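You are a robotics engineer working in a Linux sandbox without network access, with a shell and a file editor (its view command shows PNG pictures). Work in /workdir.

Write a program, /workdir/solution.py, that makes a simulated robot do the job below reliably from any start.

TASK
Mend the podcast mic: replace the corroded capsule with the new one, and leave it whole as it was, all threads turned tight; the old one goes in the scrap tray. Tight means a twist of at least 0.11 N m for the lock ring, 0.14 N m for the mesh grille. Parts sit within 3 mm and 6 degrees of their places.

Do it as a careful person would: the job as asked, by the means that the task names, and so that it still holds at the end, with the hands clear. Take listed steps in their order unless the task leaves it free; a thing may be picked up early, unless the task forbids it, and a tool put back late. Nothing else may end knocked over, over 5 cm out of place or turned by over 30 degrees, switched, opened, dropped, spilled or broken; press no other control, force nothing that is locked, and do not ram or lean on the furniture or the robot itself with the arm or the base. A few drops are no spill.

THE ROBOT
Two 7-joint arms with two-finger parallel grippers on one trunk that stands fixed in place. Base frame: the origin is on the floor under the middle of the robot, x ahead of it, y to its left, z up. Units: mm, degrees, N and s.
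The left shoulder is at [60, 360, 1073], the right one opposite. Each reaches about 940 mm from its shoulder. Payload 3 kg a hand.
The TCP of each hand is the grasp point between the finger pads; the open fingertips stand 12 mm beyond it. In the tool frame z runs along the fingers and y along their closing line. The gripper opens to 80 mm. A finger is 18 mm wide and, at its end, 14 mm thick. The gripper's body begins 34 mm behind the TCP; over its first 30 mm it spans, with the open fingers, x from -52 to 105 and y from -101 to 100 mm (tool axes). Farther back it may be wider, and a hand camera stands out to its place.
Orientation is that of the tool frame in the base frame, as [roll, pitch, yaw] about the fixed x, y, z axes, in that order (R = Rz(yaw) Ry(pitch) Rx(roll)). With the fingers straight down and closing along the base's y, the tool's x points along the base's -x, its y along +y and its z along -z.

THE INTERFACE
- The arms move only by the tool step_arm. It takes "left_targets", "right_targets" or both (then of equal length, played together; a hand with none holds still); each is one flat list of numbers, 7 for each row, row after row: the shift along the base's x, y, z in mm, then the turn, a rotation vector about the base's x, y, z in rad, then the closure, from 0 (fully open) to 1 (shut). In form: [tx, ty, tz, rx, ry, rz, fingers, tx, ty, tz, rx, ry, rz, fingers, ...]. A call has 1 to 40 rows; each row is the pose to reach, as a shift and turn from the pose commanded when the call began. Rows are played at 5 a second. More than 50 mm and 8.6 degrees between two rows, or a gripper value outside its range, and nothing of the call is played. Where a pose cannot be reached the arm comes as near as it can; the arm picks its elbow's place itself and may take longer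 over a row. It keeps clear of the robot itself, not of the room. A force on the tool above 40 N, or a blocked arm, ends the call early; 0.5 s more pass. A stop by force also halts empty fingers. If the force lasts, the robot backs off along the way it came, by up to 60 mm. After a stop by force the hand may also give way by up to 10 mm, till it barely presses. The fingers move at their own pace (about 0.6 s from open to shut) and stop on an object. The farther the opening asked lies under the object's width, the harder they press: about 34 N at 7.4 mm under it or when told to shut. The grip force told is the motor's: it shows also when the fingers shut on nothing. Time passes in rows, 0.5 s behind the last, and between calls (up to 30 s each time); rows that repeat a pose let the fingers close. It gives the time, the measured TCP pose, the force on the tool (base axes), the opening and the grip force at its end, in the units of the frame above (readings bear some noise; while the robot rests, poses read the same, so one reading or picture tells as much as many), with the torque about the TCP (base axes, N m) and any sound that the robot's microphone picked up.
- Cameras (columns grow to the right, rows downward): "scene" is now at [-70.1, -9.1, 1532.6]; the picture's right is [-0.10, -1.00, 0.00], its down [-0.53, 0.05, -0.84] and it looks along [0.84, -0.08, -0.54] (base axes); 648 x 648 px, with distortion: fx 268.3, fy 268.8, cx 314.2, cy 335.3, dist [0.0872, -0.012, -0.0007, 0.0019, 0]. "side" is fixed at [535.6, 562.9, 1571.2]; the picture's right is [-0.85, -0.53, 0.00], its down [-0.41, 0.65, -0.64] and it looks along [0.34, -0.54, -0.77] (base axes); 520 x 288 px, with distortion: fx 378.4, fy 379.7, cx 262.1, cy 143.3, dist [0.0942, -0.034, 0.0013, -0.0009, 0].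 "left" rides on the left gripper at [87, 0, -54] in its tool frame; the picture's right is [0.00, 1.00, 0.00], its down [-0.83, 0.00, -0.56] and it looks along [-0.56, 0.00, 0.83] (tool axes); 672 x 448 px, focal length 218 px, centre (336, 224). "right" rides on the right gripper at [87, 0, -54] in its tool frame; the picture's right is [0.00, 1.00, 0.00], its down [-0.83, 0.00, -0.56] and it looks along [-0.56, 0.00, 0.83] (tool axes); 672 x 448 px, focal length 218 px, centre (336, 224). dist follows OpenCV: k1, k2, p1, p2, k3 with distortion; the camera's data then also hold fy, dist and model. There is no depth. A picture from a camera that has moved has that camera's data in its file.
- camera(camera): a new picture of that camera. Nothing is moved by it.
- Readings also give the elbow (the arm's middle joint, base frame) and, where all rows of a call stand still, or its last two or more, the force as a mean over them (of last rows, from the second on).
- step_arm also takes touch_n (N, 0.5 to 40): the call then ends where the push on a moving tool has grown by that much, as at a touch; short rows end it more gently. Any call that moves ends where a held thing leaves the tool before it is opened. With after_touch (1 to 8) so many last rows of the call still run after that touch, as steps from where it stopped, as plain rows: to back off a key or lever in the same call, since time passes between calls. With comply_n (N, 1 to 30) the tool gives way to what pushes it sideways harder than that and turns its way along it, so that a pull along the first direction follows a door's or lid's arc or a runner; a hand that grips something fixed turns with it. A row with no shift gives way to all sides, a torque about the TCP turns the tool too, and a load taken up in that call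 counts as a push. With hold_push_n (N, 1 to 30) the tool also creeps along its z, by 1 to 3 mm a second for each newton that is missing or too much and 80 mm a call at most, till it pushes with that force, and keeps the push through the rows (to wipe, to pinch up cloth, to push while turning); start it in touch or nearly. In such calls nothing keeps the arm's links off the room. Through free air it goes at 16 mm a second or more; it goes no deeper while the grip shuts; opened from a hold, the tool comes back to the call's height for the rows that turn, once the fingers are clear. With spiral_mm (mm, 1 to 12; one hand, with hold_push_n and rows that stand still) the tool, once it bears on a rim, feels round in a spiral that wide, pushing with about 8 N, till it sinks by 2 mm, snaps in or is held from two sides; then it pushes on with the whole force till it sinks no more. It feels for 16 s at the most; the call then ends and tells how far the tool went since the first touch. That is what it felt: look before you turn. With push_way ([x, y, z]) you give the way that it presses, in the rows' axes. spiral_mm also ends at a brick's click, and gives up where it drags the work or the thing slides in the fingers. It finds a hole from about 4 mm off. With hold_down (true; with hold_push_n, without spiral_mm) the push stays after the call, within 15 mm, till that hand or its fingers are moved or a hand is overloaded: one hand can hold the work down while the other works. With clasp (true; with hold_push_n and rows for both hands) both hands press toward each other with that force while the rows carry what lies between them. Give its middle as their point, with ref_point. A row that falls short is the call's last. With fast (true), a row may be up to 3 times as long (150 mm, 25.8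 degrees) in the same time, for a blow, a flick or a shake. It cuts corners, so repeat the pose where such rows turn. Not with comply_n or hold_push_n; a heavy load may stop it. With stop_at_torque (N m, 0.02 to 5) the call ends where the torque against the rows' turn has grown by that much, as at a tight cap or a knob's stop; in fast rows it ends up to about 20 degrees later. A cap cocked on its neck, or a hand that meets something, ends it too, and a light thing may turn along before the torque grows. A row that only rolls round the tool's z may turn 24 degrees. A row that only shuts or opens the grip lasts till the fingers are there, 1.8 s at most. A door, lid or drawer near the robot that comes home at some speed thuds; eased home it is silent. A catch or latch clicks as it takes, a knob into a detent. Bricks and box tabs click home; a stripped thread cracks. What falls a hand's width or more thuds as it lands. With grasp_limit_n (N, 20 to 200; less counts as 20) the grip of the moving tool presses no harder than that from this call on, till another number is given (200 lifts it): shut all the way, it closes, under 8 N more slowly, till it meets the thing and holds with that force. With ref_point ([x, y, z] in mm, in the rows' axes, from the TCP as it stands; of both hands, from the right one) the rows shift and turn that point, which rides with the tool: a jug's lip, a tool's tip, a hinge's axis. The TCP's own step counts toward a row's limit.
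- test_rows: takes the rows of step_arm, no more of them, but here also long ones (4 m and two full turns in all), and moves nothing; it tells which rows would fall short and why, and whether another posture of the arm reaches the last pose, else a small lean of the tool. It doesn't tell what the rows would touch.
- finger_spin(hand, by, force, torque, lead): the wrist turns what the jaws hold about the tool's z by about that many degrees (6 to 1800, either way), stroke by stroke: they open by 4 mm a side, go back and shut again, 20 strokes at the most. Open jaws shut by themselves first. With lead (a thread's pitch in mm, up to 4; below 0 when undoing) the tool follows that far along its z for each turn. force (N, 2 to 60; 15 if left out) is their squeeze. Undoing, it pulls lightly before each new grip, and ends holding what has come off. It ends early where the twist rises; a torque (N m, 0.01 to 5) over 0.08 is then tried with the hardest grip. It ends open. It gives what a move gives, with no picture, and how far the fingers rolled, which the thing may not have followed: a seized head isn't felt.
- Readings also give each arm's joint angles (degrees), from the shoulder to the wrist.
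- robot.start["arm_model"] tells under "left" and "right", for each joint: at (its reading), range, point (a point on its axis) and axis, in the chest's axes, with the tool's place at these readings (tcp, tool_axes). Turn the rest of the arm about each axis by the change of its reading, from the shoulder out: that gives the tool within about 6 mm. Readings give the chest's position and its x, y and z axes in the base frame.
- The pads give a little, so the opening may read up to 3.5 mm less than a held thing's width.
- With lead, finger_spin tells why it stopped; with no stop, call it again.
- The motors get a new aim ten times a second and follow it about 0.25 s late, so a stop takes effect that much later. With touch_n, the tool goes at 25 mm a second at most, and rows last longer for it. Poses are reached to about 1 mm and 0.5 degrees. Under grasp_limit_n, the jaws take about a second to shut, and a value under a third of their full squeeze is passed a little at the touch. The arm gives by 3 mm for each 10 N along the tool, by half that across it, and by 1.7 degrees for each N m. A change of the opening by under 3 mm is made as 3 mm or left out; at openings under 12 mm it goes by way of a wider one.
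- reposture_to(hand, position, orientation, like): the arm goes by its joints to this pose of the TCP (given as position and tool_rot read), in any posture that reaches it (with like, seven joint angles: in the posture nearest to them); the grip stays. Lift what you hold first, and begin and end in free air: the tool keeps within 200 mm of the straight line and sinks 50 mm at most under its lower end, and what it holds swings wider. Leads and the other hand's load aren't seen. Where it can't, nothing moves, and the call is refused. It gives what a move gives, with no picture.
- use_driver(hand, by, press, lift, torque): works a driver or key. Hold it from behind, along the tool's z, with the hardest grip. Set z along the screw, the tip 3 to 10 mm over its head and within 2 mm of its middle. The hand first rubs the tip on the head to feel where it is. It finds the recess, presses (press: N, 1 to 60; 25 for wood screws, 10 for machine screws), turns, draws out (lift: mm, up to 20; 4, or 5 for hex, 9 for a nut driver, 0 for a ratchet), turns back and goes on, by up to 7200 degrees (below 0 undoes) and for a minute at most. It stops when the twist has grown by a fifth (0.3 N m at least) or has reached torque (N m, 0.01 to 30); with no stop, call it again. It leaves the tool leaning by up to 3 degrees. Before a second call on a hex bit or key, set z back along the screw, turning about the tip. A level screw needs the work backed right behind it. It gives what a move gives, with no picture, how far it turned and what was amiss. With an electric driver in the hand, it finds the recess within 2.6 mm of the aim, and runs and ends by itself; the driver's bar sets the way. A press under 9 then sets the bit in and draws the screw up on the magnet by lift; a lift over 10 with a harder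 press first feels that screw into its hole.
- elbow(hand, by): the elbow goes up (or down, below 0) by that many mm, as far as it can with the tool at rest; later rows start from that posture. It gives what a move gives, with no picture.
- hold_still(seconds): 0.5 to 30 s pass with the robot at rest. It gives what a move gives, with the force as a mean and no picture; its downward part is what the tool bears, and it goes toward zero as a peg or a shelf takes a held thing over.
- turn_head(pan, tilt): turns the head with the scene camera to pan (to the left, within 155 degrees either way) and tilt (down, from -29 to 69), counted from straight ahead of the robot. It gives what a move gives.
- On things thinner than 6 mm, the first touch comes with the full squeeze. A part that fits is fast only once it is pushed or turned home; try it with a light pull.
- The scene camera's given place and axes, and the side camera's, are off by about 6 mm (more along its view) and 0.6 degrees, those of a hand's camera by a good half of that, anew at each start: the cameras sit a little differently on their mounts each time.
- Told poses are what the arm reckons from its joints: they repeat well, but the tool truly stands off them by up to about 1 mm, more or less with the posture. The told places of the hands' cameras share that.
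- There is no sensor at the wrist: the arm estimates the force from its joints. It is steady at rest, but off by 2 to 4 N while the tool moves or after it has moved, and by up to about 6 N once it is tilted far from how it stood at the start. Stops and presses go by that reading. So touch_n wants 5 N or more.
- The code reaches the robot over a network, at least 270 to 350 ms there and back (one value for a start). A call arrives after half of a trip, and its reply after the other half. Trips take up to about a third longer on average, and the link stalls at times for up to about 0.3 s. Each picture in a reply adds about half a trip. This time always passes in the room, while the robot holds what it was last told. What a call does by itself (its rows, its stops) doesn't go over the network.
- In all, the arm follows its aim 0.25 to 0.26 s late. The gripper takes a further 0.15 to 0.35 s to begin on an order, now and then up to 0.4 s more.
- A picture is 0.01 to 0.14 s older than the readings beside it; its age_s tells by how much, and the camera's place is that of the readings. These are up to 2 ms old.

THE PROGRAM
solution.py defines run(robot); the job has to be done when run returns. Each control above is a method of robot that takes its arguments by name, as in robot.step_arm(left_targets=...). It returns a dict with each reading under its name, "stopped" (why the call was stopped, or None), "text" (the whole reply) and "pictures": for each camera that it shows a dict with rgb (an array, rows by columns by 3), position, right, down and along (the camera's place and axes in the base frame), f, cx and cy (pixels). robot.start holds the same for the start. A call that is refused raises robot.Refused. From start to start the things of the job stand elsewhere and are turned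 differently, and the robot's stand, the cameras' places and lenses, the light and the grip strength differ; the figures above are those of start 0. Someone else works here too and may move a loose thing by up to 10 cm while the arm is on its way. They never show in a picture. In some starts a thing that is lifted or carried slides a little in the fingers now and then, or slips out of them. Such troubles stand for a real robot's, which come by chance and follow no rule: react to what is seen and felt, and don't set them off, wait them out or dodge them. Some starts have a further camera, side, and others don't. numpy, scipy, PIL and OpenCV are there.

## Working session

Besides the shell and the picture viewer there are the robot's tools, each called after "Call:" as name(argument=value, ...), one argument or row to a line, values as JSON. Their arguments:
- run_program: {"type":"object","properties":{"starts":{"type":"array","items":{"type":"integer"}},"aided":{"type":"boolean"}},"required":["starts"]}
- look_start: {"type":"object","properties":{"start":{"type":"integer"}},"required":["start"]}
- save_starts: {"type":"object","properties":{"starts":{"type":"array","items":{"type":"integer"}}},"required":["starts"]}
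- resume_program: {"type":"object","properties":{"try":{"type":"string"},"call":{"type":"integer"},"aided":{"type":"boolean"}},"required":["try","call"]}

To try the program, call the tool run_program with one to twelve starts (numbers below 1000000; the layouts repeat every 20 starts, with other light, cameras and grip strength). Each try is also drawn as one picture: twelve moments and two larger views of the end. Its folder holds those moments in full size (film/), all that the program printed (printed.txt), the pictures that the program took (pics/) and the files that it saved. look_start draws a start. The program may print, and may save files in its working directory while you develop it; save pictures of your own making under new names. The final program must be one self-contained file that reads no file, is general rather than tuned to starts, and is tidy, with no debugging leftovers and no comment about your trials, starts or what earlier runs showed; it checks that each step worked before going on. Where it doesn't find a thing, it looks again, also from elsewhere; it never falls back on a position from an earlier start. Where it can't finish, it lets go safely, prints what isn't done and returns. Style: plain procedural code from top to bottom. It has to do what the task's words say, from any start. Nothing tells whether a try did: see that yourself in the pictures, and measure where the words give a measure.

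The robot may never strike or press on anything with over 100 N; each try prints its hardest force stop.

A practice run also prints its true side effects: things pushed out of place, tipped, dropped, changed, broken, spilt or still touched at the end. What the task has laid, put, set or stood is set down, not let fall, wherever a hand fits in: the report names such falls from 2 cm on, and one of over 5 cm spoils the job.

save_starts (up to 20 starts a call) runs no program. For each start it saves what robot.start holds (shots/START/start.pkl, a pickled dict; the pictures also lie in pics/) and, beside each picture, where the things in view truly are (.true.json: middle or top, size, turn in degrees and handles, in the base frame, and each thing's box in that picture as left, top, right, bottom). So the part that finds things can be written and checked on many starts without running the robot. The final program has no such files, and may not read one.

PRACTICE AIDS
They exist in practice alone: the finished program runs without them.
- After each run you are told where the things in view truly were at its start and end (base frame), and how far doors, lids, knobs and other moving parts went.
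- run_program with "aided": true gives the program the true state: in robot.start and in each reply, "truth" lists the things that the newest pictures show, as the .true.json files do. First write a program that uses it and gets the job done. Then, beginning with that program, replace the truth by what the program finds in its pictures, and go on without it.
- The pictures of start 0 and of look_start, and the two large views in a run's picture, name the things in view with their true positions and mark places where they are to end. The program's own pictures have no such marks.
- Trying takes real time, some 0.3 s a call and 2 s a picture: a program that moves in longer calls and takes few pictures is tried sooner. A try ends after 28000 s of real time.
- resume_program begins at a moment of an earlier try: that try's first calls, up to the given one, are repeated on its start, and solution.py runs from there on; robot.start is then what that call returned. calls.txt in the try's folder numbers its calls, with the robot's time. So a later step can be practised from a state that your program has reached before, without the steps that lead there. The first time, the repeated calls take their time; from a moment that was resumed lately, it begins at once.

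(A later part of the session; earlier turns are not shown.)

```bash
cd /workdir; cat src/c_see.py src/d_plan.py
```

```text
# ---------------------------------------------------------------- seeing

def look(hand):
    """Take a picture with a hand's camera and prepare it for matching."""
    picture = robot.camera(camera=hand)["pictures"][hand]
    return prepare(hand, picture, *measured(hand), reading[hand + "_finger_gap"])


def prepare(hand, picture, pos, rot, gap):
    view = dict(hand=hand, origin=np.array(picture["position"], float), f=picture["f"],
                axes=np.array([picture[k] for k in ("right", "down", "along")], float),
                centre=np.array([picture["cx"], picture["cy"]]) - 0.5)
    rgb = cv2.GaussianBlur(picture["rgb"].astype(np.float32), (0, 0), 0.7)
    clear = np.ones(rgb.shape[:2], np.uint8)
    clear[:2] = clear[:, :2] = clear[:, -2:] = 0
    body = pixels(view, pos + rot.apply([30.0, 0.0, -34.0]))
    clear[int(body[1]):] = 0
    for side in (-1, 1):
        corners = [(x, side * (gap / 2 + y), z) for x in (-12, 12)
                   for y, z in ((-1, 13), (16, 13), (-1, -10), (10, -34), (42, -34))]
        finger = pixels(view, pos + rot.apply(corners))
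        cv2.fillConvexPoly(clear, cv2.convexHull(finger.astype(np.int32)), 0)
    view["clear"] = clear > 0
    plain = rgb[view["clear"] & (np.ptp(rgb, axis=2) < 0.3 * rgb.max(axis=2))]
    white = np.median(plain[plain[:, 1] >= np.percentile(plain[:, 1], 40)], axis=0)
    view["rgb"] = rgb = rgb / white
    view["slope"] = np.stack([cv2.Sobel(rgb, -1, 1, 0), cv2.Sobel(rgb, -1, 0, 1)], axis=2) / 8
    light = rgb.mean(axis=2)
    red, _, blue = np.moveaxis(np.log((rgb + 0.05) / (rgb[..., 1:2] + 0.05)), 2, 0)
    tint = np.hypot(red, blue)
    view["is"] = dict(black=(light < 0.55) & (tint < 0.45),
                      silver=(light > 0.3) & (tint < 0.35),
                      blue=(blue > 0.3) & (red < -0.3),
                      gold=(blue < -0.4) & (red > 0.05) & (red < 0.45),
                      brown=(red > 0.25) & (blue < -0.05) & (light < 0.6),
                      red=(red > 0.75) & (blue > -0.15),
                      desk=(light > 0.4) & (tint < 0.25))
    return view


def pixels(view, points, lens=None):
    """Where points show in a picture; lens is the camera's shift (mm) and turn (degrees) on its mount."""
    lens = arms[view["hand"]]["lens"] if lens is None else lens
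    axes = Rotation.from_rotvec(-lens[3:], degrees=True).as_matrix()
    local = ((points - view["origin"]) @ view["axes"].T - lens[:3]) @ axes.T
    return view["centre"] + view["f"] * local[..., :2] / np.maximum(local[..., 2:], 1.0)


def sample(image, at):
    """The nearest pixels; what lies outside reads as the border."""
    return image[np.clip(np.rint(at[..., 1]), 0, image.shape[0] - 1).astype(int),
                 np.clip(np.rint(at[..., 0]), 0, image.shape[1] - 1).astype(int)]


def hidden(points, eye, shape):
    """Which points have one of the shape's cylinders between them and the eye."""
    ray = eye - points
    rise = np.where(np.abs(ray[..., 2]) < 1e-6, 1e-6, ray[..., 2])
    nearest = -np.sum(points[..., :2] * ray[..., :2], axis=-1) / (np.sum(ray[..., :2] ** 2, axis=-1) + 1e-9)
    blocked = np.zeros(points.shape[:-1], bool)
    for radius, low, high in shape:
        ends = np.array([low + 0.2 - points[..., 2], high - 0.2 - points[..., 2]]) / rise
        enter, leave = np.maximum(ends.min(axis=0), 0), np.minimum(ends.max(axis=0), 1)
        spot = points[..., :2] + np.clip(nearest, enter, leave)[..., None] * ray[..., :2]
        blocked |= (enter < leave) & (np.sum(spot ** 2, axis=-1) < (radius - 0.1) ** 2)
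    return blocked


def outline(name, eye, spacing):
    """The edges of a thing as seen from each eye, in its own axes: points, tangents, which show."""
    part = PARTS[name]
    facing = np.arctan2(eye[:, 1:2], eye[:, :1])
    points, tangents, shown = [], [], []

    def add(radius, angle, height, shows, upright=False):
        angle, height, shows = np.broadcast_arrays(angle, height, shows)
        cos, sin = np.cos(angle), np.sin(angle)
        points.append(np.stack([radius * cos, radius * sin, height], axis=-1))
        tangents.append(0 * points[-1] + UP if upright else np.stack([-sin, cos, 0 * cos], axis=-1))
        shown.append(shows)

    for radius, height, face, whole in part["rims"]:
        count = int(2 * np.pi * radius / spacing)
        angle = (np.arange(count) + 0.5) * 2 * np.pi / count - np.pi
        face_shows = (eye[:, 2:] - height) * face > 0
        add(radius, facing + angle, height, np.where(face_shows, whole | (abs(angle) > 1.4), abs(angle) < 1.2))
    radius, low, high = part["shape"][0]
    graze = np.arccos(np.minimum(radius / np.hypot(eye[:, :1], eye[:, 1:2]), 1))
    for side in (-1, 1):
        add(radius, facing + side * graze, np.arange(low + 3, high - 2.9, spacing), graze > 0, True)
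    points, tangents, shown = (np.concatenate(a, axis=1) for a in (points, tangents, shown))
    return points, tangents, shown & ~hidden(points, eye[:, None], part["shape"])


def projected(view, name, feet, rot, spacing):
    """The outline of a thing at each of the feet: own points, pixels, edge normals, which show, which are in view."""
    points, tangents, shown = outline(name, (view["origin"] - feet) @ rot, spacing)
    placed = feet[:, None] + points @ rot.T
    at = pixels(view, placed)
    way = pixels(view, placed + 0.5 * tangents @ rot.T) - at
    normal = way[..., ::-1] * [1, -1] / (np.linalg.norm(way, axis=-1, keepdims=True) + 1e-9)
    return points, at, normal, shown, shown & sample(view["clear"], at)


def coloured(view, name, feet, rot):
    """The share of a thing's near side that has its colour, at each of the feet."""
    colour, radius, low, high = PARTS[name]["skin"]
    eye = (view["origin"] - feet) @ rot
    angle = np.arctan2(eye[:, 1:2], eye[:, :1]) + np.tile([-0.8, -0.3, 0.3, 0.8], 3)
    height = np.repeat(np.linspace(low, high, 3), 4) + 0 * angle
    points = np.stack([radius * np.cos(angle), radius * np.sin(angle), height], axis=-1)
    return sample(view["is"][colour], pixels(view, feet[:, None] + points @ rot.T)).mean(axis=1)


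def likeness(view, name, feet, rot=UPRIGHT):
    """How well a picture shows the thing at each of the feet, from 0 to 1."""
    score = coloured(view, name, feet, rot)
    score[score < 0.5] = 0
    chosen = np.flatnonzero(score)
    for batch in np.array_split(chosen, len(chosen) // 3000 + 1):
        _, at, normal, shown, usable = projected(view, name, feet[batch], rot, PARTS[name]["shape"][0][0] / 5 + 1)
        slope = sample(view["slope"], at)
        across = np.linalg.norm(np.einsum("nmd,nmdc->nmc", normal, slope), axis=-1)
        along = np.sqrt(np.maximum(np.sum(slope ** 2, axis=(-1, -2)) - across ** 2, 0))
        edge = np.maximum(across - 1.5 * along, 0) / (across + PARTS[name]["faint"])
        count = np.maximum(usable.sum(axis=1), 0.75 * shown.sum(axis=1)) + 1
        score[batch] = np.sqrt(score[batch]) * (edge * usable).sum(axis=1) / count
    return score


def edges(view, name, foot, rot, span):
    """The picture's edges beside the expected outline: own points, edge pixels, normals, weights."""
    points, at, normal, _, usable = (a[0] for a in projected(view, name, foot[None], rot, 2.0))
    points, at, normal = points[usable], at[usable], normal[usable]
    steps = np.arange(-span, span + 0.01, 0.25)
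    line = (at[:, None] + steps[:, None] * normal[:, None]).astype(np.float32)
    if not len(line):
        return points, at, normal, np.zeros(0)
    across, down = (cv2.remap(np.ascontiguousarray(view["slope"][:, :, i]), line, None, cv2.INTER_CUBIC)
                    for i in (0, 1))
    strength = np.linalg.norm(across * normal[:, :1, None] + down * normal[:, 1:, None], axis=-1)
    best = np.argmax(strength * (1 - 0.5 * (steps / span) ** 2), axis=1)
    around = np.clip(best[:, None] + np.arange(-5, 6), 0, len(steps) - 1)
    peak = np.take_along_axis(strength, around, axis=1)
    share = np.maximum(peak - 0.7 * peak.max(axis=1, keepdims=True), 1e-9)
    offset = (share * steps[around]).sum(axis=1) / share.sum(axis=1)
    weight = peak.max(axis=1) / (peak.max(axis=1) + 2 * PARTS[name]["faint"])
    return points, at + offset[:, None] * normal, normal, weight


def solve(sightings, pose, leeway):
    """Fit (view, edges) pairs. pose(x) gives the thing's foot, its axes and the lens; x may stray by about leeway."""
    leeway = np.array(leeway, float)

    def misses(x):
        foot, rot, lens = pose(x)
        return np.concatenate([0.3 * x / leeway] + [
            weight * np.sum((pixels(view, foot + points @ rot.T, lens) - at) * normal, axis=1)
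            for view, (points, at, normal, weight) in sightings])

    return least_squares(misses, 0 * leeway, loss="soft_l1", f_scale=0.4, x_scale=leeway).x


def refine(views, name, pose, leeway):
    x = np.zeros(len(leeway))
    for span in (4, 2.5, 2):
        x = solve([(view, edges(view, name, *pose(x)[:2], span)) for view in views], pose, leeway)
    return x


def grid(centre, radius, spacing):
    steps = np.arange(-int(radius / spacing), int(radius / spacing) + 1) * spacing
    shifts = np.stack(np.meshgrid(steps, steps, 0.0), axis=-1).reshape(-1, 3)
    return centre + shifts[np.linalg.norm(shifts, axis=1) <= radius]


def locate(view, name, near, radius):
    """Where a thing stands upright within a radius of a place, or None."""
    feet = grid(near, radius, np.linalg.norm(near - view["origin"]) / 130)
    score = likeness(view, name, feet)
    foot = feet[np.argmax(score)]
    if score.max() > 0.5 * PARTS[name]["sure"]:
        foot = foot + [*refine([view], name, lambda x: (foot + [*x, 0], UPRIGHT, None), [3, 3]), 0]
        if likeness(view, name, foot[None])[0] > PARTS[name]["sure"]:
            return foot
    return None


def locate_anywhere(views, name, near):
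    """Where on the desk at least two views agree that a thing stands upright, or None."""
    part = PARTS[name]
    feet = grid(near, 350, 2.0)
    desk = ndimage.binary_dilation(ndimage.binary_fill_holes(world["bare"]), iterations=8)
    if name != "mic":
        desk &= ~cells_within(things["mic"], PARTS["mic"]["radius"])
    feet = feet[sample(desk, cell_of(feet))]
    for view in views:
        feet = feet[~sample(view["bare"], pixels(view, feet + part["height"] / 2 * UP))]
    if len(feet):
        score = np.sort([likeness(view, name, feet) for view in views], axis=0)[-2]
        foot = feet[np.argmax(score)]
        found = [foot for foot in (locate(view, name, foot, 4) for view in views) if foot is not None]
        if len(found) >= 2:
            return np.median(found, axis=0)
    return None


def on_plane(view, at, height):
    """Where the rays of pixels meet a level plane."""
    lens = arms[view["hand"]]["lens"]
    rays = np.c_[(at - view["centre"]) / view["f"], np.ones(len(at))]
    rays = Rotation.from_rotvec(lens[3:], degrees=True).apply(rays) @ view["axes"]
    origin = view["origin"] + lens[:3] @ view["axes"]
    return (origin + rays * (height - origin[2]) / np.minimum(rays[:, 2:], -0.05))[:, :2]


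def locate_tray(view):
    """The corners of the red tray's footprint, or None unless all of it shows."""
    red = (view["is"]["red"] & view["clear"]).astype(np.uint8)
    red = cv2.morphologyEx(red, cv2.MORPH_OPEN, np.ones((2, 2)), anchor=(0, 0))
    count, labels, stats, _ = cv2.connectedComponentsWithStats(cv2.dilate(red, np.ones((5, 5))))
    for label in 1 + np.argsort(-stats[1:, cv2.CC_STAT_AREA])[:4]:
        hull = cv2.convexHull(np.argwhere((labels == label) & (red > 0))[:, ::-1].astype(np.float32))[:, 0]
        if len(hull) < 4:
            continue
        low, high = (on_plane(view, hull, world["desk"] + z).astype(np.float32) for z in (4, TRAY_HEIGHT))
        area, shared = cv2.intersectConvexConvex(low, high)
        if area > 0.8 * np.prod(TRAY_SIZE):
            box = cv2.minAreaRect(shared)
            if np.abs(np.sort(box[1]) - TRAY_SIZE).max() < 14:
                return cv2.boxPoints(box).astype(float)
    return None


def map_bare_desk(view):
    """Mark the cells that this picture shows as plain desk joined to the desk round the mic."""
    rough = cv2.GaussianBlur(view["slope"].reshape(*view["clear"].shape, 6)[..., 1::3], (0, 0), 0.8)
    plain = view["clear"] & view["is"]["desk"] & (np.linalg.norm(rough, axis=2) < 0.014)
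    labels, _ = ndimage.label(ndimage.binary_opening(plain, np.ones((5, 5))))
    cells = sample(labels, pixels(view, np.dstack([CELLS, np.full(CELLS.shape[:2], world["desk"])])))
    round_mic = cells[(cells > 0) & (np.linalg.norm(CELLS - things["mic"][:2], axis=2) < 150)]
    desk = np.bincount(round_mic).argmax() if len(round_mic) else -1
    view["bare"] = labels == desk
    world["bare"] |= cells == desk


# ---------------------------------------------------------------- planning

def cell_of(points):
    """Cell indices of places, in the order that sample takes."""
    return (np.asarray(points)[..., 1::-1] - CELLS[0, 0, ::-1]) / CELL


def cells_within(xy, radius):
    return np.linalg.norm(CELLS - xy[:2], axis=2) <= radius


def tray_cells():
    return cv2.fillConvexPoly(np.zeros(CELLS.shape[:2], np.uint8), np.rint(cell_of(world["tray"])).astype(np.int32), 1) > 0


def chart():
    """Work out the open desk and the height of the clutter from what has been seen bare."""
    bare = world["bare"] | ndimage.binary_dilation(tray_cells(), iterations=4)
    for name, foot in things.items():
        bare |= cells_within(foot, PARTS[name]["radius"] + 20)
    world["bare"] = bare
    filled = ndimage.binary_fill_holes(bare)
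    labels, _ = ndimage.label(ndimage.binary_opening(filled, np.ones((13, 13))))
    top = labels == sample(labels, cell_of(things["mic"]))
    world["open"] = top & bare
    # Whatever hides the desk behind it may rise as steeply as a leaflet on a stand.
    row = np.arange(len(bare))[:, None]
    behind = (row - np.maximum.accumulate(np.where(filled, row, -1), axis=0)) * CELL
    tall = np.where(np.maximum.accumulate(top, axis=0), np.minimum(15 + 1.4 * behind, 280), 0)
    world["clutter"] = np.where(bare, 0, np.where(filled, 20, tall))


def mic_height():
    return max([56] + [PARTS[name]["seat"] + PARTS[name]["height"] for name in world["stack"]])


def obstacles(*ignore, margin=2):
    """The height above which the hand is clear, for each cell, with a margin of so many cells."""
    heights = world["clutter"].copy()
    if "tray" not in ignore:
        heights[tray_cells()] = TRAY_HEIGHT
    for name, foot in things.items():
        if name == "mic" or name not in ignore:
            heights[cells_within(foot, PARTS[name]["radius"] + 2)] = PARTS[name]["height"]
    if "mic" not in ignore:
        heights[cells_within(things["mic"], 27)] = mic_height()
    return world["desk"] + ndimage.maximum_filter(np.where(heights > 0, heights + 2.5 * margin, 0), 2 * margin + 1)


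def hand_points(opening):
    """Points on the underside of the fingers, the gripper, its camera and the wrist, in tool axes."""
    points = [(x, side * (opening / 2 + y), z) for x in (-9, 9) for side in (-1, 1)
              for y, z in ((0, 12), (14, 12), (22, -8), (36, -26))]
    points += [(x, y, z) for y in range(-102, 103, 17) for x, z in ((22, -34), (0, -34), (-22, -34), (-52, -52))]
    points += [(x, y, -42) for x in range(30, 106, 15) for y in (-14, 14)]
    points += [radius * heading(angle) - height * UP for radius, height in ((50, 105), (90, 110)) for angle in range(0, 360, 15)]
    return np.array(points, float)


def lowest(pose, heights, opening, held=None):
    """The lowest height of the TCP at which the hand, and what it holds, are clear at this pose."""
    points = tool(*pose[3:]).apply(hand_points(opening))
    if held:
        rim = [PARTS[held]["radius"] * heading(angle) - grip_height(held, pose[4]) * UP for angle in range(0, 360, 30)]
        points = np.vstack([points, rim])
    return np.max(sample(heights, cell_of(points + pose[:3])) - points[:, 2])


def grip_height(name, pitch):
    """The TCP's height on an upright part, such that the fingertips' corners stay above its foot."""
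    tilt = np.radians(abs(pitch))
    return max(PARTS[name]["grip"], 2.5 + 12 * np.cos(tilt) + 9 * np.sin(tilt))


def grip_opening(name):
    return min(PARTS[name]["gap"] + 26, 80)


def travel(hand, pos, yaw, pitch=0.0, margin=None):
    """Go to a pose, or as near above it as is clear, keeping over everything on the way."""
    arm = arms[hand]
    margin = margin or (8 if arm["held"] else 20)
    heights, gap = obstacles(), reading[hand + "_finger_gap"]
    if not arm["held"]:
        # Someone may have moved the mic, so an empty hand keeps above its top everywhere.
        heights = np.maximum(heights, world["desk"] + mic_height())
    here, goal = pose_of(hand), np.array([*pos, yaw, pitch])
    way = goal - here
    path = np.linspace(here, goal, int(max(np.linalg.norm(way[:2]) / 15, np.hypot(*way[3:]) / 7.4)) + 2)
    clear = ndimage.maximum_filter1d([lowest(pose, heights, gap, arm["held"]) + margin for pose in path], 5)
    # One arch: never down and up again.
    path[:, 2] = np.maximum(path[:, 2], clear)
    path[:, 2] = np.minimum(np.maximum.accumulate(path[:, 2]), np.maximum.accumulate(path[::-1, 2])[::-1])
    if path[0, 2] > here[2] + 1:
        move(hand, path[0, :3])
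    if not follow(hand, path[1:]):
        raise Trouble(f"the {hand} arm was stopped on its way: {reading['stopped'] or 'out of reach'}")


def park(hand):
    """Get an arm out of the way."""
    arm = arms[hand]
    rest = arm["shoulder"] + [390, np.sign(arm["shoulder"][1]) * 80, -45]
    if np.linalg.norm(arm["pos"] - rest) > 10:
        travel(hand, np.maximum(arm["pos"], [0, -np.inf, world["desk"] + 160]), arm["yaw"], arm["pitch"])
        travel(hand, rest, 0.0)


def other(hand):
    return HANDS[1 - HANDS.index(hand)]


def yaw_for(hand, name, foot, pitch, *ignore, margins=(2, 1, 0)):
    """A yaw at which the hand reaches a part at this place and is clear of the rest, or None."""
    pos = foot + grip_height(name, pitch) * UP
    low, high = arms[hand]["roll"]
    turns = sorted(range(-195, 196, 15), key=lambda turn: abs(abs(turn) - 180 * (pitch < 0)))
    yaws = [bearing(hand, pos) + turn for turn in turns if low + 20 < turn < high - 20]
    yaws = [yaw for yaw in yaws if slack(hand, pos, tool(yaw, pitch)) > 12]
    for margin in margins if yaws else ():
        heights = obstacles(name, *ignore, margin=margin)
        for yaw in yaws:
            if lowest(np.array([*pos, yaw, pitch]), heights, grip_opening(name)) < pos[2]:
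                return yaw
    return None


def best_grip(hand, name, *places, hands=HANDS):
    """The hand and the tilt for holding a part upright at all (foot, ignored thing) places, or None."""
    tilts = (0, 8, -8, 15, -15, 22, -22, 28, -28, -35, -42, -50)
    grips = sorted(((h, pitch) for h in hands for pitch in tilts), key=lambda g: abs(g[1]) + 15 * (g[0] != hand))
    for margin in (2, 1, 0):
        for h, pitch in grips:
            if all(yaw_for(h, name, foot, pitch, ignore, margins=[margin]) is not None for foot, ignore in places):
                return h, pitch
    return None


def free_spot(name, near, *grips):
    """A roomy place on the desk close to near, where each (hand, pitch) can hold the part."""
    room = ndimage.distance_transform_edt(world["open"] & ~tray_cells()) * CELL
    crowding = np.maximum(85 - room, 0)
    for other, foot in things.items():
        if other != name:
            apart = np.linalg.norm(CELLS - foot[:2], axis=2)
            room = np.minimum(room, apart - PARTS[other]["radius"] - 15)
            crowding += np.maximum((140 if {name, other} & {"mic", "grille"} else 90) - apart, 0)
    cost = np.linalg.norm(CELLS - near[:2], axis=2) + 3 * crowding
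    cost[room < PARTS[name]["radius"] + 20] = np.inf
    cost[::2] = cost[:, ::2] = np.inf
    for index in np.argsort(cost, axis=None)[:np.isfinite(cost).sum()]:
        foot = np.array([*CELLS.reshape(-1, 2)[index], world["desk"]])
        if (all(slack(hand, foot, tool(bearing(hand, foot), abs(pitch))) > 25 for hand, pitch in grips)
                and all(yaw_for(hand, name, foot, pitch, margins=[2]) is not None for hand, pitch in grips)):
            return foot
    raise Trouble(f"there is no free place for the {PARTS[name]['label']}")
```

```bash
cd /workdir; cat src/e_job.py
```

```text
# ---------------------------------------------------------------- finding the things

def survey():
    """Find the mic and the tray from above the desk's front, and map the desk."""
    middle = (arms["left"]["pos"][1] + arms["right"]["pos"][1]) / 2
    views = []
    for ahead, aside in ((600, 0), (540, 130), (540, -130), (650, 0)):
        # The hand that leads the way goes first, so that the two keep apart.
        for hand in HANDS[::1 if aside >= 0 else -1]:
            move(hand, [ahead, middle + aside + 180 * np.sign(arms[hand]["shoulder"][1]), 980], 0, 15)
        views += [look(hand) for hand in HANDS]
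        if "mic" not in things:
            best = 0.7
            for height in range(668, 813, 12):
                feet = grid(np.array([750, middle, height]), 450, 4)
                score = sum(likeness(view, "mic", feet) for view in views[-2:])
                if score.max() > best:
                    best, things["mic"], world["desk"] = score.max(), feet[np.argmax(score)], height
        if "mic" in things:
            for view in views:
                map_bare_desk(view)
            trays = [tray for tray in map(locate_tray, views) if tray is not None]
            if trays:
                world["tray"] = max(trays, key=lambda tray: cv2.contourArea(tray.astype(np.float32)))
                return chart()
    raise Trouble("the mic and the scrap tray were not both found")


def views_round(hand, place):
    """Look at the desk round a place from one vantage after another."""
    for ahead, aside, turn in ((0, 0, 0), (0, 0, -165), (0, 0, 80), (0, 0, -80), (-140, 0, 0), (-60, 150, 0),
                               (-60, 150, -90), (-60, -150, 0), (-60, -150, 90), (-140, 0, -165), (0, 0, -30)):
        way = bearing(hand, place)
        pos = within_reach(hand, place + ahead * heading(way) + aside * heading(way + 90) + 190 * UP, DOWN, 20)
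        travel(hand, pos, bearing(hand, pos) + turn * arms[hand]["sense"])
        view = look(hand)
        map_bare_desk(view)
        yield view


def search(hand, name, near, views=()):
    """Look round until two views agree on where a thing stands."""
    views, more = list(views), views_round(hand, near)
    while True:
        foot = locate_anywhere(views[-4:], name, near) if len(views) >= 2 else None
        if foot is not None:
            things[name] = foot
            return chart()
        views.append(next(more, None))
        if views[-1] is None:
            raise Trouble(f"the {PARTS[name]['label']} was not found")


def in_place(hand, name, view=None):
    """Update where a thing stands; returns whether it was about where it was thought to be."""
    foot = locate(view or look(hand), name, things[name], 12)
    if foot is None:
        search(hand, name, things[name])
        return False
    things[name] = foot
    return True


def feel_desk(hand):
    """Take the desk's height by touching it with the fingertips."""
    for _ in range(3):
        spot = free_spot("ring", things["mic"], (hand, 0))
        travel(hand, spot + 140 * UP, bearing(hand, spot))
        foot = locate(look(hand), "mic", things["mic"], 130)
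        log('feel', foot)
        if foot is None or np.linalg.norm(foot - things["mic"]) < 25:
            break
        things["mic"] = foot
    travel(hand, spot + 140 * UP, yaw_for(hand, "ring", spot, 0))
    jaws(hand, 20)
    lower(hand, arms[hand]["pos"][2] - spot[2] - 40, speed=25, force=8)
    if not lower(hand, 60, speed=12):
        raise Trouble("the desk was not felt where it was seen")
    world["desk"] = measured(hand)[0][2] - 13.2
    for foot in things.values():
        foot[2] = world["desk"]
    rise(hand, 40)
    jaws(hand, 80)


def calibrate(hand, name):
    """Work out how the hand's camera sits on its mount from several views of one thing; returns the views."""
    for _ in range(3):
        sightings = []
        for turn, height in ((0, 190), (-165, 150), (80, 160), (-60, 135)):
            pos = within_reach(hand, things[name] + height * UP, DOWN, 15)
            travel(hand, pos, bearing(hand, pos) + turn * arms[hand]["sense"])
            view = look(hand)
            foot = locate(view, name, things[name], 25 if sightings else 125)
            if foot is not None:
                things[name] = foot
                foot = foot + refine([view], name, lambda x: (foot + x, UPRIGHT, None), [3, 3, 3])
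                sightings.append((view, edges(view, name, foot, UPRIGHT, 2)))
        if len(sightings) >= 3:
            x = solve(sightings, lambda x: (things[name] + [*x[:2], 0], UPRIGHT, x[2:]),
                      [30, 30, 3, 3, 3, 0.3, 0.3, 0.3])
            things[name], arms[hand]["lens"] = things[name] + [*x[:2], 0], x[2:]
            views = [view for view, _ in sightings]
            checks = [locate(view, name, things[name], 4) for view in views]
            if all(foot is not None and np.linalg.norm(foot - things[name]) < 1.2 for foot in checks):
                arms[hand]["calibrated"] = True
                for view in views:
                    map_bare_desk(view)
                chart()
                return views
            arms[hand]["lens"] = np.zeros(6)
    raise Trouble(f"the {hand} camera's views of the {PARTS[name]['label']} do not agree")


def in_hand(hand, view):
    """How the held part sits in the fingers: its shift ahead and up, its lean, its shift aside."""
    name = arms[hand]["held"]
    pos, rot = measured(hand)
    ahead, axis = heading(arms[hand]["yaw"]), rot.apply([0, 1, 0])
    drop = grip_height(name, arms[hand]["pitch"])

    def pose(x):
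        lean = Rotation.from_rotvec(axis * x[2], degrees=True)
        return pos + x[0] * ahead + x[1] * UP + x[3] * axis - lean.apply(drop * UP), lean.as_matrix(), None

    x = refine([view], name, pose, [2, 2, 2, 0.5])
    return pose(x)[0], x


# ---------------------------------------------------------------- handling the parts

def foot_of(name):
    return things["mic"] + PARTS[name]["seat"] * UP if name in world["stack"] else things[name]


def grip(hand, name):
    jaws(hand, 0, GRIP)
    arms[hand]["held"] = name if gripping(hand, name) else None
    return arms[hand]["held"]


def grasp(hand, name, pitch=0):
    """Take hold of a part on the desk or on the mic."""
    part, base = PARTS[name], "mic" if name in world["stack"] else name
    park(other(hand))
    if not arms[hand]["calibrated"]:
        calibrate(hand, base)
    for _ in range(6):
        yaw = yaw_for(hand, name, foot_of(name), pitch, base)
        if yaw is None:
            raise Moved(f"the {part['label']} is out of this grip's reach")
        travel(hand, foot_of(name) + (part["height"] + 35) * UP, yaw, pitch)
        jaws(hand, grip_opening(name))
        if not in_place(hand, base):
            continue
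        if base != "mic":
            move(hand, foot_of(name) + (part["height"] + 60) * UP)
            if not in_place(hand, base):
                continue
        goal = foot_of(name) + grip_height(name, pitch) * UP
        move(hand, goal + (part["height"] - part["grip"] + 22) * UP)
        touched = lower(hand, arms[hand]["pos"][2] - goal[2], speed=25, force=10)
        seen = None if touched else locate(look(hand), base, things[base], 6)
        if seen is not None and np.linalg.norm(seen - things[base]) < 3:
            settle(hand, goal)
            if grip(hand, name):
                return
            jaws(hand, grip_opening(name))
    raise Trouble(f"the {part['label']} could not be gripped")


def pick_up(hand, name, pitch=0):
    grasp(hand, name, pitch)
    in_hand(hand, look(hand))
    del things[name]
    rise(hand, 12, step=6)


def let_go(hand, name):
    jaws(hand, PARTS[name]["gap"] + 14)
    rise(hand, PARTS[name]["height"] - PARTS[name]["grip"] + 45, step=15)


def carry(hand, foot, *ignore):
    """Bring the held part over a place."""
    name, pitch = arms[hand]["held"], round(arms[hand]["pitch"])
    travel(hand, foot + (grip_height(name, pitch) + 10) * UP, yaw_for(hand, name, foot, pitch, *ignore), pitch)


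def set_down(hand, foot):
    """Lower the held part until it stands, and let it go."""
    name = arms[hand]["held"]
    goal = foot[2] + grip_height(name, arms[hand]["pitch"])
    in_hand(hand, look(hand))
    if arms[hand]["pos"][2] > goal + 12:
        lower(hand, arms[hand]["pos"][2] - goal - 8, speed=25, force=8)
    if not lower(hand, arms[hand]["pos"][2] - goal + 10):
        raise Trouble(f"nothing bore the {PARTS[name]['label']} where it was to stand")
    let_go(hand, name)


def put_aside(hand, near, *grips):
    name = arms[hand]["held"]
    foot = free_spot(name, near, (hand, round(arms[hand]["pitch"])), *grips)
    carry(hand, foot)
    set_down(hand, foot)
    things[name] = foot
    in_place(hand, name)


def mic_lifted(hand):
    """Whether the mic hangs from the held part."""
    lift = refine([look(hand)], "mic", lambda x: (things["mic"] + 2 * UP + x, UPRIGHT, None), [3, 3, 5])[2] + 2
    log('lift', lift)
    return lift > 2.5


def lift_off(hand):
    name = arms[hand]["held"]
    world["stack"].remove(name)
    height = world["desk"] + mic_height() + grip_height(name, arms[hand]["pitch"]) + 10
    rise(hand, height - arms[hand]["pos"][2], step=6)


def unscrew(hand, name):
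    for _ in range(3):
        grasp(hand, name)
        # Pressed on the desk, the mic does not turn along while the thread is loosened.
        rise(hand, -8, step=2)
        move(hand, arms[hand]["pos"], arms[hand]["yaw"] + 30)
        rise(hand, 8, step=2)
        turned = 0
        while turned < 1.3 * THREAD_TURN:
            turned += max(spin(hand, -720), 100)
            if "come off" in str(reading["stopped"]):
                arms[hand].update(held=name, opening=0)
                if not mic_lifted(hand):
                    return lift_off(hand)
                lower(hand, 15, force=12)
        let_go(hand, name)
    raise Trouble(f"the {PARTS[name]['label']} does not come off its thread")


def pull_off(hand, name, pitch=0):
    """Ease a part off the mic, slowly enough that the mic stays down."""
    grasp(hand, name, pitch)
    start, aim = measured(hand)[0][2], arms[hand]["pos"]
    for _ in range(8):
        rise(hand, 1, step=0.3)
        if measured(hand)[0][2] > start + 1.5:
            break
    move(hand, aim + 8 * UP, step=1)
    if mic_lifted(hand):
        move(hand, aim, step=2)
        raise Trouble(f"the {PARTS[name]['label']} is stuck")
    lift_off(hand)


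def seat(hand):
    """Carry the held part over the mic and lower it into its place, or onto the start of its thread."""
    name = arms[hand]["held"]
    part = PARTS[name]
    goal = world["desk"] + part["seat"] + part["grip"] + (name in THREADED) * THREAD_TURN / 360 * THREAD_PITCH
    for _ in range(4):
        travel(hand, things["mic"] + (mic_height() + part["grip"] + 8) * UP, bearing(hand, things["mic"]), margin=2)
        view = look(hand)
        if not in_place(hand, "mic", view):
            continue
        in_hand(hand, view)
        settle(hand, np.array([*things["mic"][:2], arms[hand]["pos"][2]]))
        before = np.inf
        while True:
            lower(hand, arms[hand]["pos"][2] - goal + 6, force=5)
            above = measured(hand)[0][2] - goal
            log('seat', name, above)
            if above < 2.5:
                world["stack"].append(name)
                world["fast"] = False
                return
            if above > before - 1:
                break
            before = above
            play(hand, [(0 * UP, 0 * UP, 0)] * 2, hold_push_n=6, spiral_mm=3)
            take_measured_pose(hand)
            rise(hand, 1)
    raise Trouble(f"the {part['label']} does not go onto the mic")


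def press_home(hand, name):
    rise(hand, -8, step=1)
    rise(hand, 8, step=2)
    let_go(hand, name)


def screw_tight(hand, name):
    """Run the held part down its thread, then turn it until the wrist feels the full twist."""
    rise(hand, -1.5, step=2)
    turned = 0
    while turned < THREAD_TURN - 60:
        turned += max(spin(hand, THREAD_TURN - 40 - turned, torque=TIGHT), 1)
        if "twist" in str(reading["stopped"]):
            break
    log('turned', turned)
    let_go(hand, name)
    grasp(hand, name)
    for _ in range(8):
        # Pressed on the desk, the mic does not turn along.
        rise(hand, -6, step=2)
        last = spin(hand, 80, torque=TIGHT)
        if "torque asked" in str(reading["stopped"]) and last < 6:
            return let_go(hand, name)
        if not grip(hand, name):
            break
    raise Trouble(f"the {PARTS[name]['label']} does not come tight")


def make_fast(hand, name):
    if not arms[hand]["held"]:
        grasp(hand, name)
    (screw_tight if name in THREADED else press_home)(hand, name)
    view = look(hand)
    in_place(hand, "mic", view)
    foot = locate(view, name, foot_of(name), 3)
    log('check', name, foot, foot is not None and refine([view], name, lambda x: (foot_of(name) + x * UP, UPRIGHT, None), [5]))
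    world["fast"] = True


def shift_mic(hand, goal):
    """Carry the whole mic a short way, just over the desk."""
    places = [(foot + PARTS["grille"]["seat"] * UP, "mic") for foot in (things["mic"], goal)]
    hand, pitch = best_grip(hand, "grille", *places)
    grasp(hand, "grille", pitch)
    rise(hand, 8, step=2)
    move(hand, arms[hand]["pos"] + goal - things["mic"], step=5)
    rise(hand, -8, step=1.5)
    let_go(hand, "grille")
    things["mic"] = goal
    in_place(hand, "mic")


def tray_middle():
    return np.array([*world["tray"].mean(axis=0), world["desk"] + TRAY_FLOOR])


def over_tray(hand):
    """Whether the picture shows the tray's red all round the place below the held part."""
    view = look(hand)
    at = pixels(view, np.array([tray_middle() + 28 * heading(angle) for angle in range(0, 360, 15)]))
    share = sample(view["is"]["red"], at)[sample(view["clear"], at)].mean()
    log('red', share)
    return share > 0.7


def find_tray(hand):
    for view in views_round(hand, tray_middle()):
        tray = locate_tray(view)
        if tray is not None:
            world["tray"] = tray
            return chart()
    raise Trouble("the scrap tray was not found")


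def scrap(hand):
    """Take the corroded capsule to the tray, or to a place from which the other hand can."""
    on_mic = "old" in world["stack"]
    start, goal = (foot_of("old"), "mic" if on_mic else None), (tray_middle(), "tray")
    direct = best_grip(hand, "old", start, goal)
    hand, pitch = direct or best_grip(hand, "old", start)
    (pull_off if on_mic else pick_up)(hand, "old", pitch)
    if not direct:
        return put_aside(hand, (start[0] + goal[0]) / 2, best_grip(hand, "old", goal))
    carry(hand, *goal)
    if not over_tray(hand):
        put_aside(hand, start[0])
        return find_tray(hand)
    set_down(hand, goal[0])
    log('check old', locate(look(hand), "old", goal[0], 15))


def fit(hand, name):
    """Put a part on the mic, or first bring it to where the working hand can take it upright."""
    start = things[name]
    if yaw_for(hand, name, start, 0) is None:
        fetcher, pitch = best_grip(hand, name, (start, None))
        pick_up(fetcher, name, pitch)
        put_aside(fetcher, (things["mic"] + start) / 2, (hand, 0))
    else:
        pick_up(hand, name)
        seat(hand)


def recover(hand, name):
    where = arms[hand]["pos"]
    look(hand)
    jaws(hand, 80)
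    rise(hand, 60)
    view = look(hand)
    if name in world["stack"]:
        world["stack"].remove(name)
    if locate(view, name, things["mic"] + PARTS[name]["seat"] * UP, 4) is not None:
        world["stack"].append(name)
        world["fast"] = False
        return
    search(hand, name, np.array([*where[:2], world["desk"]]))


def mend():
    survey()
    hand = max(HANDS, key=lambda h: slack(h, things["mic"], DOWN))
    park(other(hand))
    feel_desk(hand)
    search(hand, "new", things["mic"], calibrate(hand, "mic"))
    stack, home = world["stack"], None
    for _ in range(50):
        try:
            near = within_reach(hand, things["mic"] + 60 * UP, DOWN, 25) - 60 * UP
            if np.linalg.norm(near - things["mic"]) > 8 and "old" in stack and "grille" in stack:
                home = things["mic"]
                shift_mic(hand, near)
            elif "old" in stack and stack[-1] != "old":
                (unscrew if stack[-1] in THREADED else pull_off)(hand, stack[-1])
                put_aside(hand, things["mic"])
            elif "old" in stack or "old" in things:
                scrap(hand)
            elif stack and not world["fast"]:
                make_fast(hand, stack[-1])
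            elif stack != MENDED:
                fit(hand, MENDED[len(stack)])
            elif home is not None:
                shift_mic(hand, home)
                home = None
            else:
                break
        except Slipped as slip:
            log("SLIP", slip)
            recover(*slip.args[1:])
        except Moved as moved:
            log("MOVED", moved)
    look(hand)
    park(hand)


def run(the_robot):
    global robot
    robot = the_robot
    set_up_arms()
    world.update(bare=np.zeros(CELLS.shape[:2], bool), stack=["old", "ring", "liner", "grille"], fast=True)
    try:
        mend()
        print("done")
    except Trouble as trouble:
        print("Not done:", trouble)
        log("TROUBLE", trouble)
        for hand in HANDS:
            if arms[hand]["pos"][0] > 520:
                look(hand)
                arms[hand]["held"] = None
                rise(hand, 70)
                look(hand)
```

```bash
cd /workdir; cat src/z_dev.py src/x_exp.py src/x1.py; cat shotlib.py vt.py rs.py LL t4.py; ls runs | tail -30; nproc; free -g
```

```text
# ---- development wrapper (not part of the final program)
import pickle as _pickle, json as _json
_LOG = open('log.txt', 'w')
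_SHOTS = []
_KNOWN = ('time_s', 'left_', 'right_', 'chest', 'head', 'left joints', 'right joints', 'stops so')
def log(*a):
    _LOG.write(' '.join(str(np.round(x, 1).tolist()) if isinstance(x, (np.ndarray, np.floating, float)) else str(x) for x in a) + '\n'); _LOG.flush()
_SHORT = {'podcast mic': 'mic', 'new capsule': 'new', 'corroded capsule': 'old', 'pop liner': 'liner', 'lock ring': 'ring', 'mesh grille': 'grille', 'scrap tray': 'tray'}
class _Spy:
    def __init__(self, r):
        self._r = r; self.start = r.start; self.Refused = r.Refused; self.n = 0; self.seen = {}
    def __getattr__(self, name):
        def call(**kw):
            import inspect
            st = [f.function for f in inspect.stack(0)[1:10] if f.function not in ('play', 'run', '_run', 'follow', 'move', 'mend', '<module>', '_run_code', '_run_module_as_main','<genexpr>')]
            self.n += 1
            r = getattr(self._r, name)(**kw)
            ch = {}
            for t in r.get('truth', []):
                if t['name'] in _SHORT:
                    v = [int(x) for x in t['centre']] + [int(t['yaw']), int(t['tilt'])]
                    if self.seen.get(t['name']) != v:
                        self.seen[t['name']] = v; ch[_SHORT[t['name']]] = v
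            if name == 'camera':
                h = kw['camera']
                p = r['pictures'][h]
                _SHOTS.append(dict(call=self.n, hand=h, pic={k: (cv2.imencode('.png', v)[1] if k == 'rgb' else v) for k, v in p.items()}, truth=r.get('truth'), by=st,
                                   pos=reading.get(h + '_position'), rot=reading.get(h + '_tool_rot'), gap=reading.get(h + '_finger_gap')))
                _TRUE.update({_SHORT[t['name']]: t for t in r.get('truth', []) if t['name'] in _SHORT})
                _SHOTS[-1].update(lens=arms[h]['lens'].copy(), held=arms[h]['held'], desk=world.get('desk'), stack=list(world.get('stack', [])), things={k: v.copy() for k, v in things.items()}, yaw=arms[h]['yaw'], pitch=arms[h]['pitch'])
                log('#%d' % self.n, 'cam%d' % (len(_SHOTS) - 1), h[0], '<'.join(st[1:3]), ch or '')
            else:
                h = kw.get('hand') or ('left' if 'left_targets' in kw else 'right')
                extra = [l.replace('stopped in row', 'STOP').replace('the commanded pose is now the measured one', 'M')[:120] for l in r['text'].split('\n') if not l.startswith(_KNOWN)]
                opt = {k: v for k, v in kw.items() if 'targets' not in k}
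                j = r[h + '_joint angles']
                log('#%d' % self.n, r['time_s'], '<'.join(st[:3]), h[0], r[h + '_position'], r[h + '_tool_rot'], 'F', r[h + '_ft_force'], 'Mz', r[h + '_moment'][2], 'gap', r[h + '_finger_gap'], r[h + '_grasp_force'], 'j', int(j[2]), int(j[3]), int(j[6]), opt or '', extra or '')
            return r
        return call
_TRUE = {}
_locate = locate
def locate(view, name, near, radius, *a, **k):
    f = _locate(view, name, near, radius, *a, **k)
    t = _TRUE.get(name)
    log('   loc', name, radius, None if f is None else f, '' if f is None else 'score %.2f' % likeness(view, name, f[None])[0], '' if f is None or not t else 'err', '' if f is None or not t else f[:2] - t['centre'][:2])
    return f
_in_hand = in_hand
def in_hand(hand, view):
    r = _in_hand(hand, view)
    t = _TRUE.get(arms[hand]['held'])
    log('   inhand', arms[hand]['held'], r[1], r[0], t and [*t['centre'][:2], t['foot_top_z'][0], t['tilt']])
    return r
_run = run
def run(r):
    try:
        _run(_Spy(r))
    except Exception:
        import traceback; log('CRASH', traceback.format_exc()); raise
    finally:
        _pickle.dump(_SHOTS, open('shots.pkl', 'wb'))
        _pickle.dump((world, things, arms), open('state.pkl', 'wb'))

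def tr(h='left', *names):
    r = robot.camera(camera=h)
    log('      ', [(_SHORT[t['name']], t['centre'], t['yaw'], t['tilt']) for t in r['truth'] if _SHORT.get(t['name']) in names])
def resume(r):
    global robot
    robot = r
    reading.update(r.start)
    st = _pickle.load(open('/workdir/shots/0/start.pkl', 'rb')) if False else None
    for hand, s in zip(HANDS, (1, -1)):
        arms[hand] = dict(shoulder=np.array([60., 360 * s, 1073]), drop=207., offset=88., span=719., sense=s, roll=np.sort(s * np.array([-209., 119])), yaw=0.0, opening=80.0, held=None, lens=np.zeros(6), calibrated=True)
        take_measured_pose(hand)

def run(r):
    resume(r); h='left'; part='grille'
    arms[h]['opening']=0; arms[h]['pitch']=0.0
    def st(tag):
        rr = robot.camera(camera=h)
        T={_SHORT[t['name']]:t for t in rr['truth'] if t['name'] in _SHORT}
        log('   ', tag, 'yaw', reading[h+'_tool_rot'][2], 'M', reading[h+'_moment'], 'F', reading[h+'_ft_force'], 'gap', reading[h+'_finger_gap'], 'mic', T['mic']['yaw'], T['mic']['centre'], 'gr', T[part]['yaw'], 'rel', (T[part]['yaw']-T['mic']['yaw'])%360)
    st('start')
    for k in range(4):
        a=spin(h,-720); st((a,reading['stopped']))
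        if reading['stopped']: break
import pickle, cv2, numpy as np
def load(run):
    S=pickle.load(open(f'runs/{run}/shots.pkl','rb'))
    for s in S:
        s['pic']['rgb']=cv2.imdecode(s['pic']['rgb'],1)
    return S
def sheet(ims,out,cols=2,sc=1.0):
    ims=[cv2.resize(i,None,fx=sc,fy=sc,interpolation=cv2.INTER_CUBIC if sc>=1 else cv2.INTER_AREA) for i in ims]
    H=max(i.shape[0] for i in ims);W=max(i.shape[1] for i in ims)
    rows=(len(ims)+cols-1)//cols
    M=np.zeros((H*rows,W*cols,3),np.uint8)
    for k,im in enumerate(ims):
        if im.ndim==2: im=np.dstack([im]*3)
        M[k//cols*H:k//cols*H+im.shape[0],k%cols*W:k%cols*W+im.shape[1]]=im
    cv2.imwrite(out,M[...,::-1])
# offline harness: loads the vision source
import numpy as np, cv2, pickle, sys, time
from shotlib import *
for f in ('a_head','a_parts','b_move','c_see','d_plan'): exec(open(f'src/{f}.py').read())
for h in HANDS: arms[h]=dict(lens=np.zeros(6))
NAMES={'podcast mic': 'mic', 'new capsule': 'new', 'corroded capsule': 'old', 'pop liner': 'liner', 'lock ring': 'ring', 'mesh grille': 'grille', 'scrap tray': 'tray'}
def mkview(s):
    v=prepare(s['hand'],s['pic'],np.array(s['pos'],float),Rotation.from_euler('xyz',s['rot'],degrees=True),s['gap'])
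    v['truth']={NAMES[t['name']]:t for t in (s['truth'] or []) if t['name'] in NAMES}; v['raw']=s['pic']['rgb']; return v
def tfoot(v,n):
    t=v['truth'][n]; return np.array([*t['centre'][:2],t['foot_top_z'][0]],float)
def overlay(v,items,box=None,sc=4):
    im=v['raw']
    ats=[]
    for n,foot,rot in items:
        _,at,nr,sh,us=projected(v,n,foot[None],rot,2.0); ats.append(at[0][us[0]])
    A=np.concatenate(ats)
    if box is None:
        c=(A.min(0)+A.max(0))/2; w=max(np.ptp(A,axis=0).max()/2+12,25); box=[int(c[0]-w),int(c[1]-w),int(2*w)]
    x0,y0,w=box; S=320; k=S/w
    M=np.array([[k,0,-k*(x0-.5)-.5],[0,k,-k*(y0-.5)-.5]])
    o=cv2.warpAffine(im,M,(S,S),flags=cv2.INTER_CUBIC)
    for p in A@M[:,:2].T+M[:,2]: cv2.circle(o,(int(p[0]*8),int(p[1]*8)),6,(255,0,255),-1,cv2.LINE_AA,3)
    return o[::-1,::-1].copy()

def real_arms(start=0):
    global robot
    class R: pass
    robot=R(); robot.start=pickle.load(open(f'shots/{start}/start.pkl','rb')); set_up_arms()
def mapimg(sc=3):
    im=np.zeros(CELLS.shape[:2]+(3,),np.uint8)
    im[world['open']]=(200,200,200); h=obstacles()-world['desk']
    im[...,0]=np.where(h>0,np.clip(80+h,0,255),im[...,0]); im[h>0,1]=np.where(world['bare'][h>0],120,0); im[h>0,2]=0
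    return cv2.resize(im[::-1,::-1],None,fx=sc,fy=sc,interpolation=cv2.INTER_NEAREST)
#!/usr/bin/env python3
# run summary: rs.py 032
import sys,glob,re,pickle,numpy as np
N={'podcast mic': 'mic', 'new capsule': 'new', 'corroded capsule': 'old', 'pop liner': 'liner', 'lock ring': 'ring', 'mesh grille': 'grille', 'scrap tray': 'tray'}
for d in sorted(glob.glob(f'/workdir/runs/{sys.argv[1]}*'),key=lambda d:int(d.split('start')[1])):
    L=open(d+'/log.txt').read().split('\n')
    S=pickle.load(open(d+'/shots.pkl','rb'))
    first,last,ev={},{},[]
    for s in S:
        for t in s['truth'] or []:
            n=N.get(t['name'])
            if not n: continue
            if n in last and n in('mic','tray','new') and s['held']!=n and not (n=='new' and ('new' in s['stack'] or 'new' not in s['things'])):
                m=np.linalg.norm(np.array(t['centre'][:2])-last[n]['centre'][:2])
                if m>12 and not any(b in ('shift_mic','put_aside') for b in s['by']): ev.append(f"{n} moved {m:.0f}@{s['call']}")
            first.setdefault(n,t); last[n]=t
    n=0
    for l in L:
        m=re.match(r'#(\d+) ',l)
        if m: n=int(m.group(1))
        if re.match('SLIP|MOVED|TROUBLE|CRASH|SLID|FALLEN',l): ev.append(f'{l[:70]}@{n}')
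    o=open(d+'/printed.txt').read().strip().split('\n')[-1][:60]
    if last:
        mic=last['mic']
        hs=' '.join(f"{k}{last[k]['centre'][2]:.0f}" + (f"/t{last[k]['tilt']}" if last[k]['tilt'] else '') for k in('new','ring','liner','grille','old') if k in last)
        print(d.split('start')[1],o,'|',hs,'| mic d%.0f y%+.0f'%(np.linalg.norm(np.array(mic['centre'])-first['mic']['centre']),(mic['yaw']-first['mic']['yaw']+180)%360-180),'| calls',n,'|',ev or '')
    else: print(d.split('start')[1],o,'| calls',n,ev or '')
#!/usr/bin/env python3
# compact log: LL run [regex to keep] [from call] [to call]
import sys,re,glob
d=sorted(glob.glob(f'/workdir/runs/{sys.argv[1]}*'))[-1]
pat=sys.argv[2] if len(sys.argv)>2 else '.'
a=int(sys.argv[3]) if len(sys.argv)>3 else 0; b=int(sys.argv[4]) if len(sys.argv)>4 else 1e9
n=0
for l in open(d+'/log.txt'):
    m=re.match(r'#(\d+) ',l)
    if m: n=int(m.group(1))
    if not a<=n<=b or not re.search(pat,l): continue
    l=l.rstrip().replace(', ',',')
    m=re.match(r'#(\d+) [\d.]+ (\S*) (\w) (\S+) \[(\S+),(\S+),(\S+)\] F (\S+) Mz (\S+) gap (\S+) \S+ j (\S+) (\S+) (\S+) (.*)',l)
    if m:
        g=m.groups(); ex=re.sub(r'\{.*?\}','',g[13]); ex=re.sub(r' \(\w+ hand\): the force on the tool changed.*','t',ex)
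        l=f"#{g[0]} {'<'.join(x[:7] for x in g[1].split('<')[:2])} {g[2]}{g[3]} y{float(g[6]):.0f} F{g[7]} M{g[8]} g{g[9]} {ex.strip()[:90]}"
    print(l.replace('.0,',',').replace('.0]',']')[:210])
import pickle,glob,re,sys
for d in sorted(glob.glob('runs/03[23]_*')):
    S=pickle.load(open(d+'/shots.pkl','rb')); y=None; o=[]
    for s in S:
        for t in s['truth']:
            if t['name']=='podcast mic':
                if y is not None and abs((t['yaw']-y+180)%360-180)>2: o.append('%s/%d:%+d'%(s['by'][2][:7] if s['by'][1]=='mic_lifted' else s['by'][1][:7],len(s['stack']),(t['yaw']-y+180)%360-180))
                y=t['yaw']
    sp=[];py=None
    for l in open(d+'/log.txt'):
        m=re.match(r'#\d+ [\d.]+ (\S+) (\w) \[.*?\] \[\S+ \S+ (\S+)\].* j \S+ \S+ (\S+) ',l)
        if m:
            yaw=float(m.group(3))
            if "'by': 80" in l: sp.append('%s(%d,j%s)'%(re.search(r'rolled: (\d+)',l).group(1),(py-yaw+180)%360-180,pj))
            py=yaw; pj=m.group(4)
    print(d[5:],' '.join(o),'|',' '.join(sp))
023_start3
024_start0
024_start3
025_start0
025_start1
025_start2
025_start7
026_start1
027_start1
028_start1
029_start7
030_start7
031_start7
032_start2
032_start4
032_start5
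032_start7
033_start10
033_start11
033_start12
033_start13
033_start14
033_start15
033_start2
033_start3
033_start8
033_start9
034_start14
035_start14
036_start14
2
               total        used        free      shared  buff/cache   available
Mem:               3           0           3           0           0           3
Swap:              0           0           0
```

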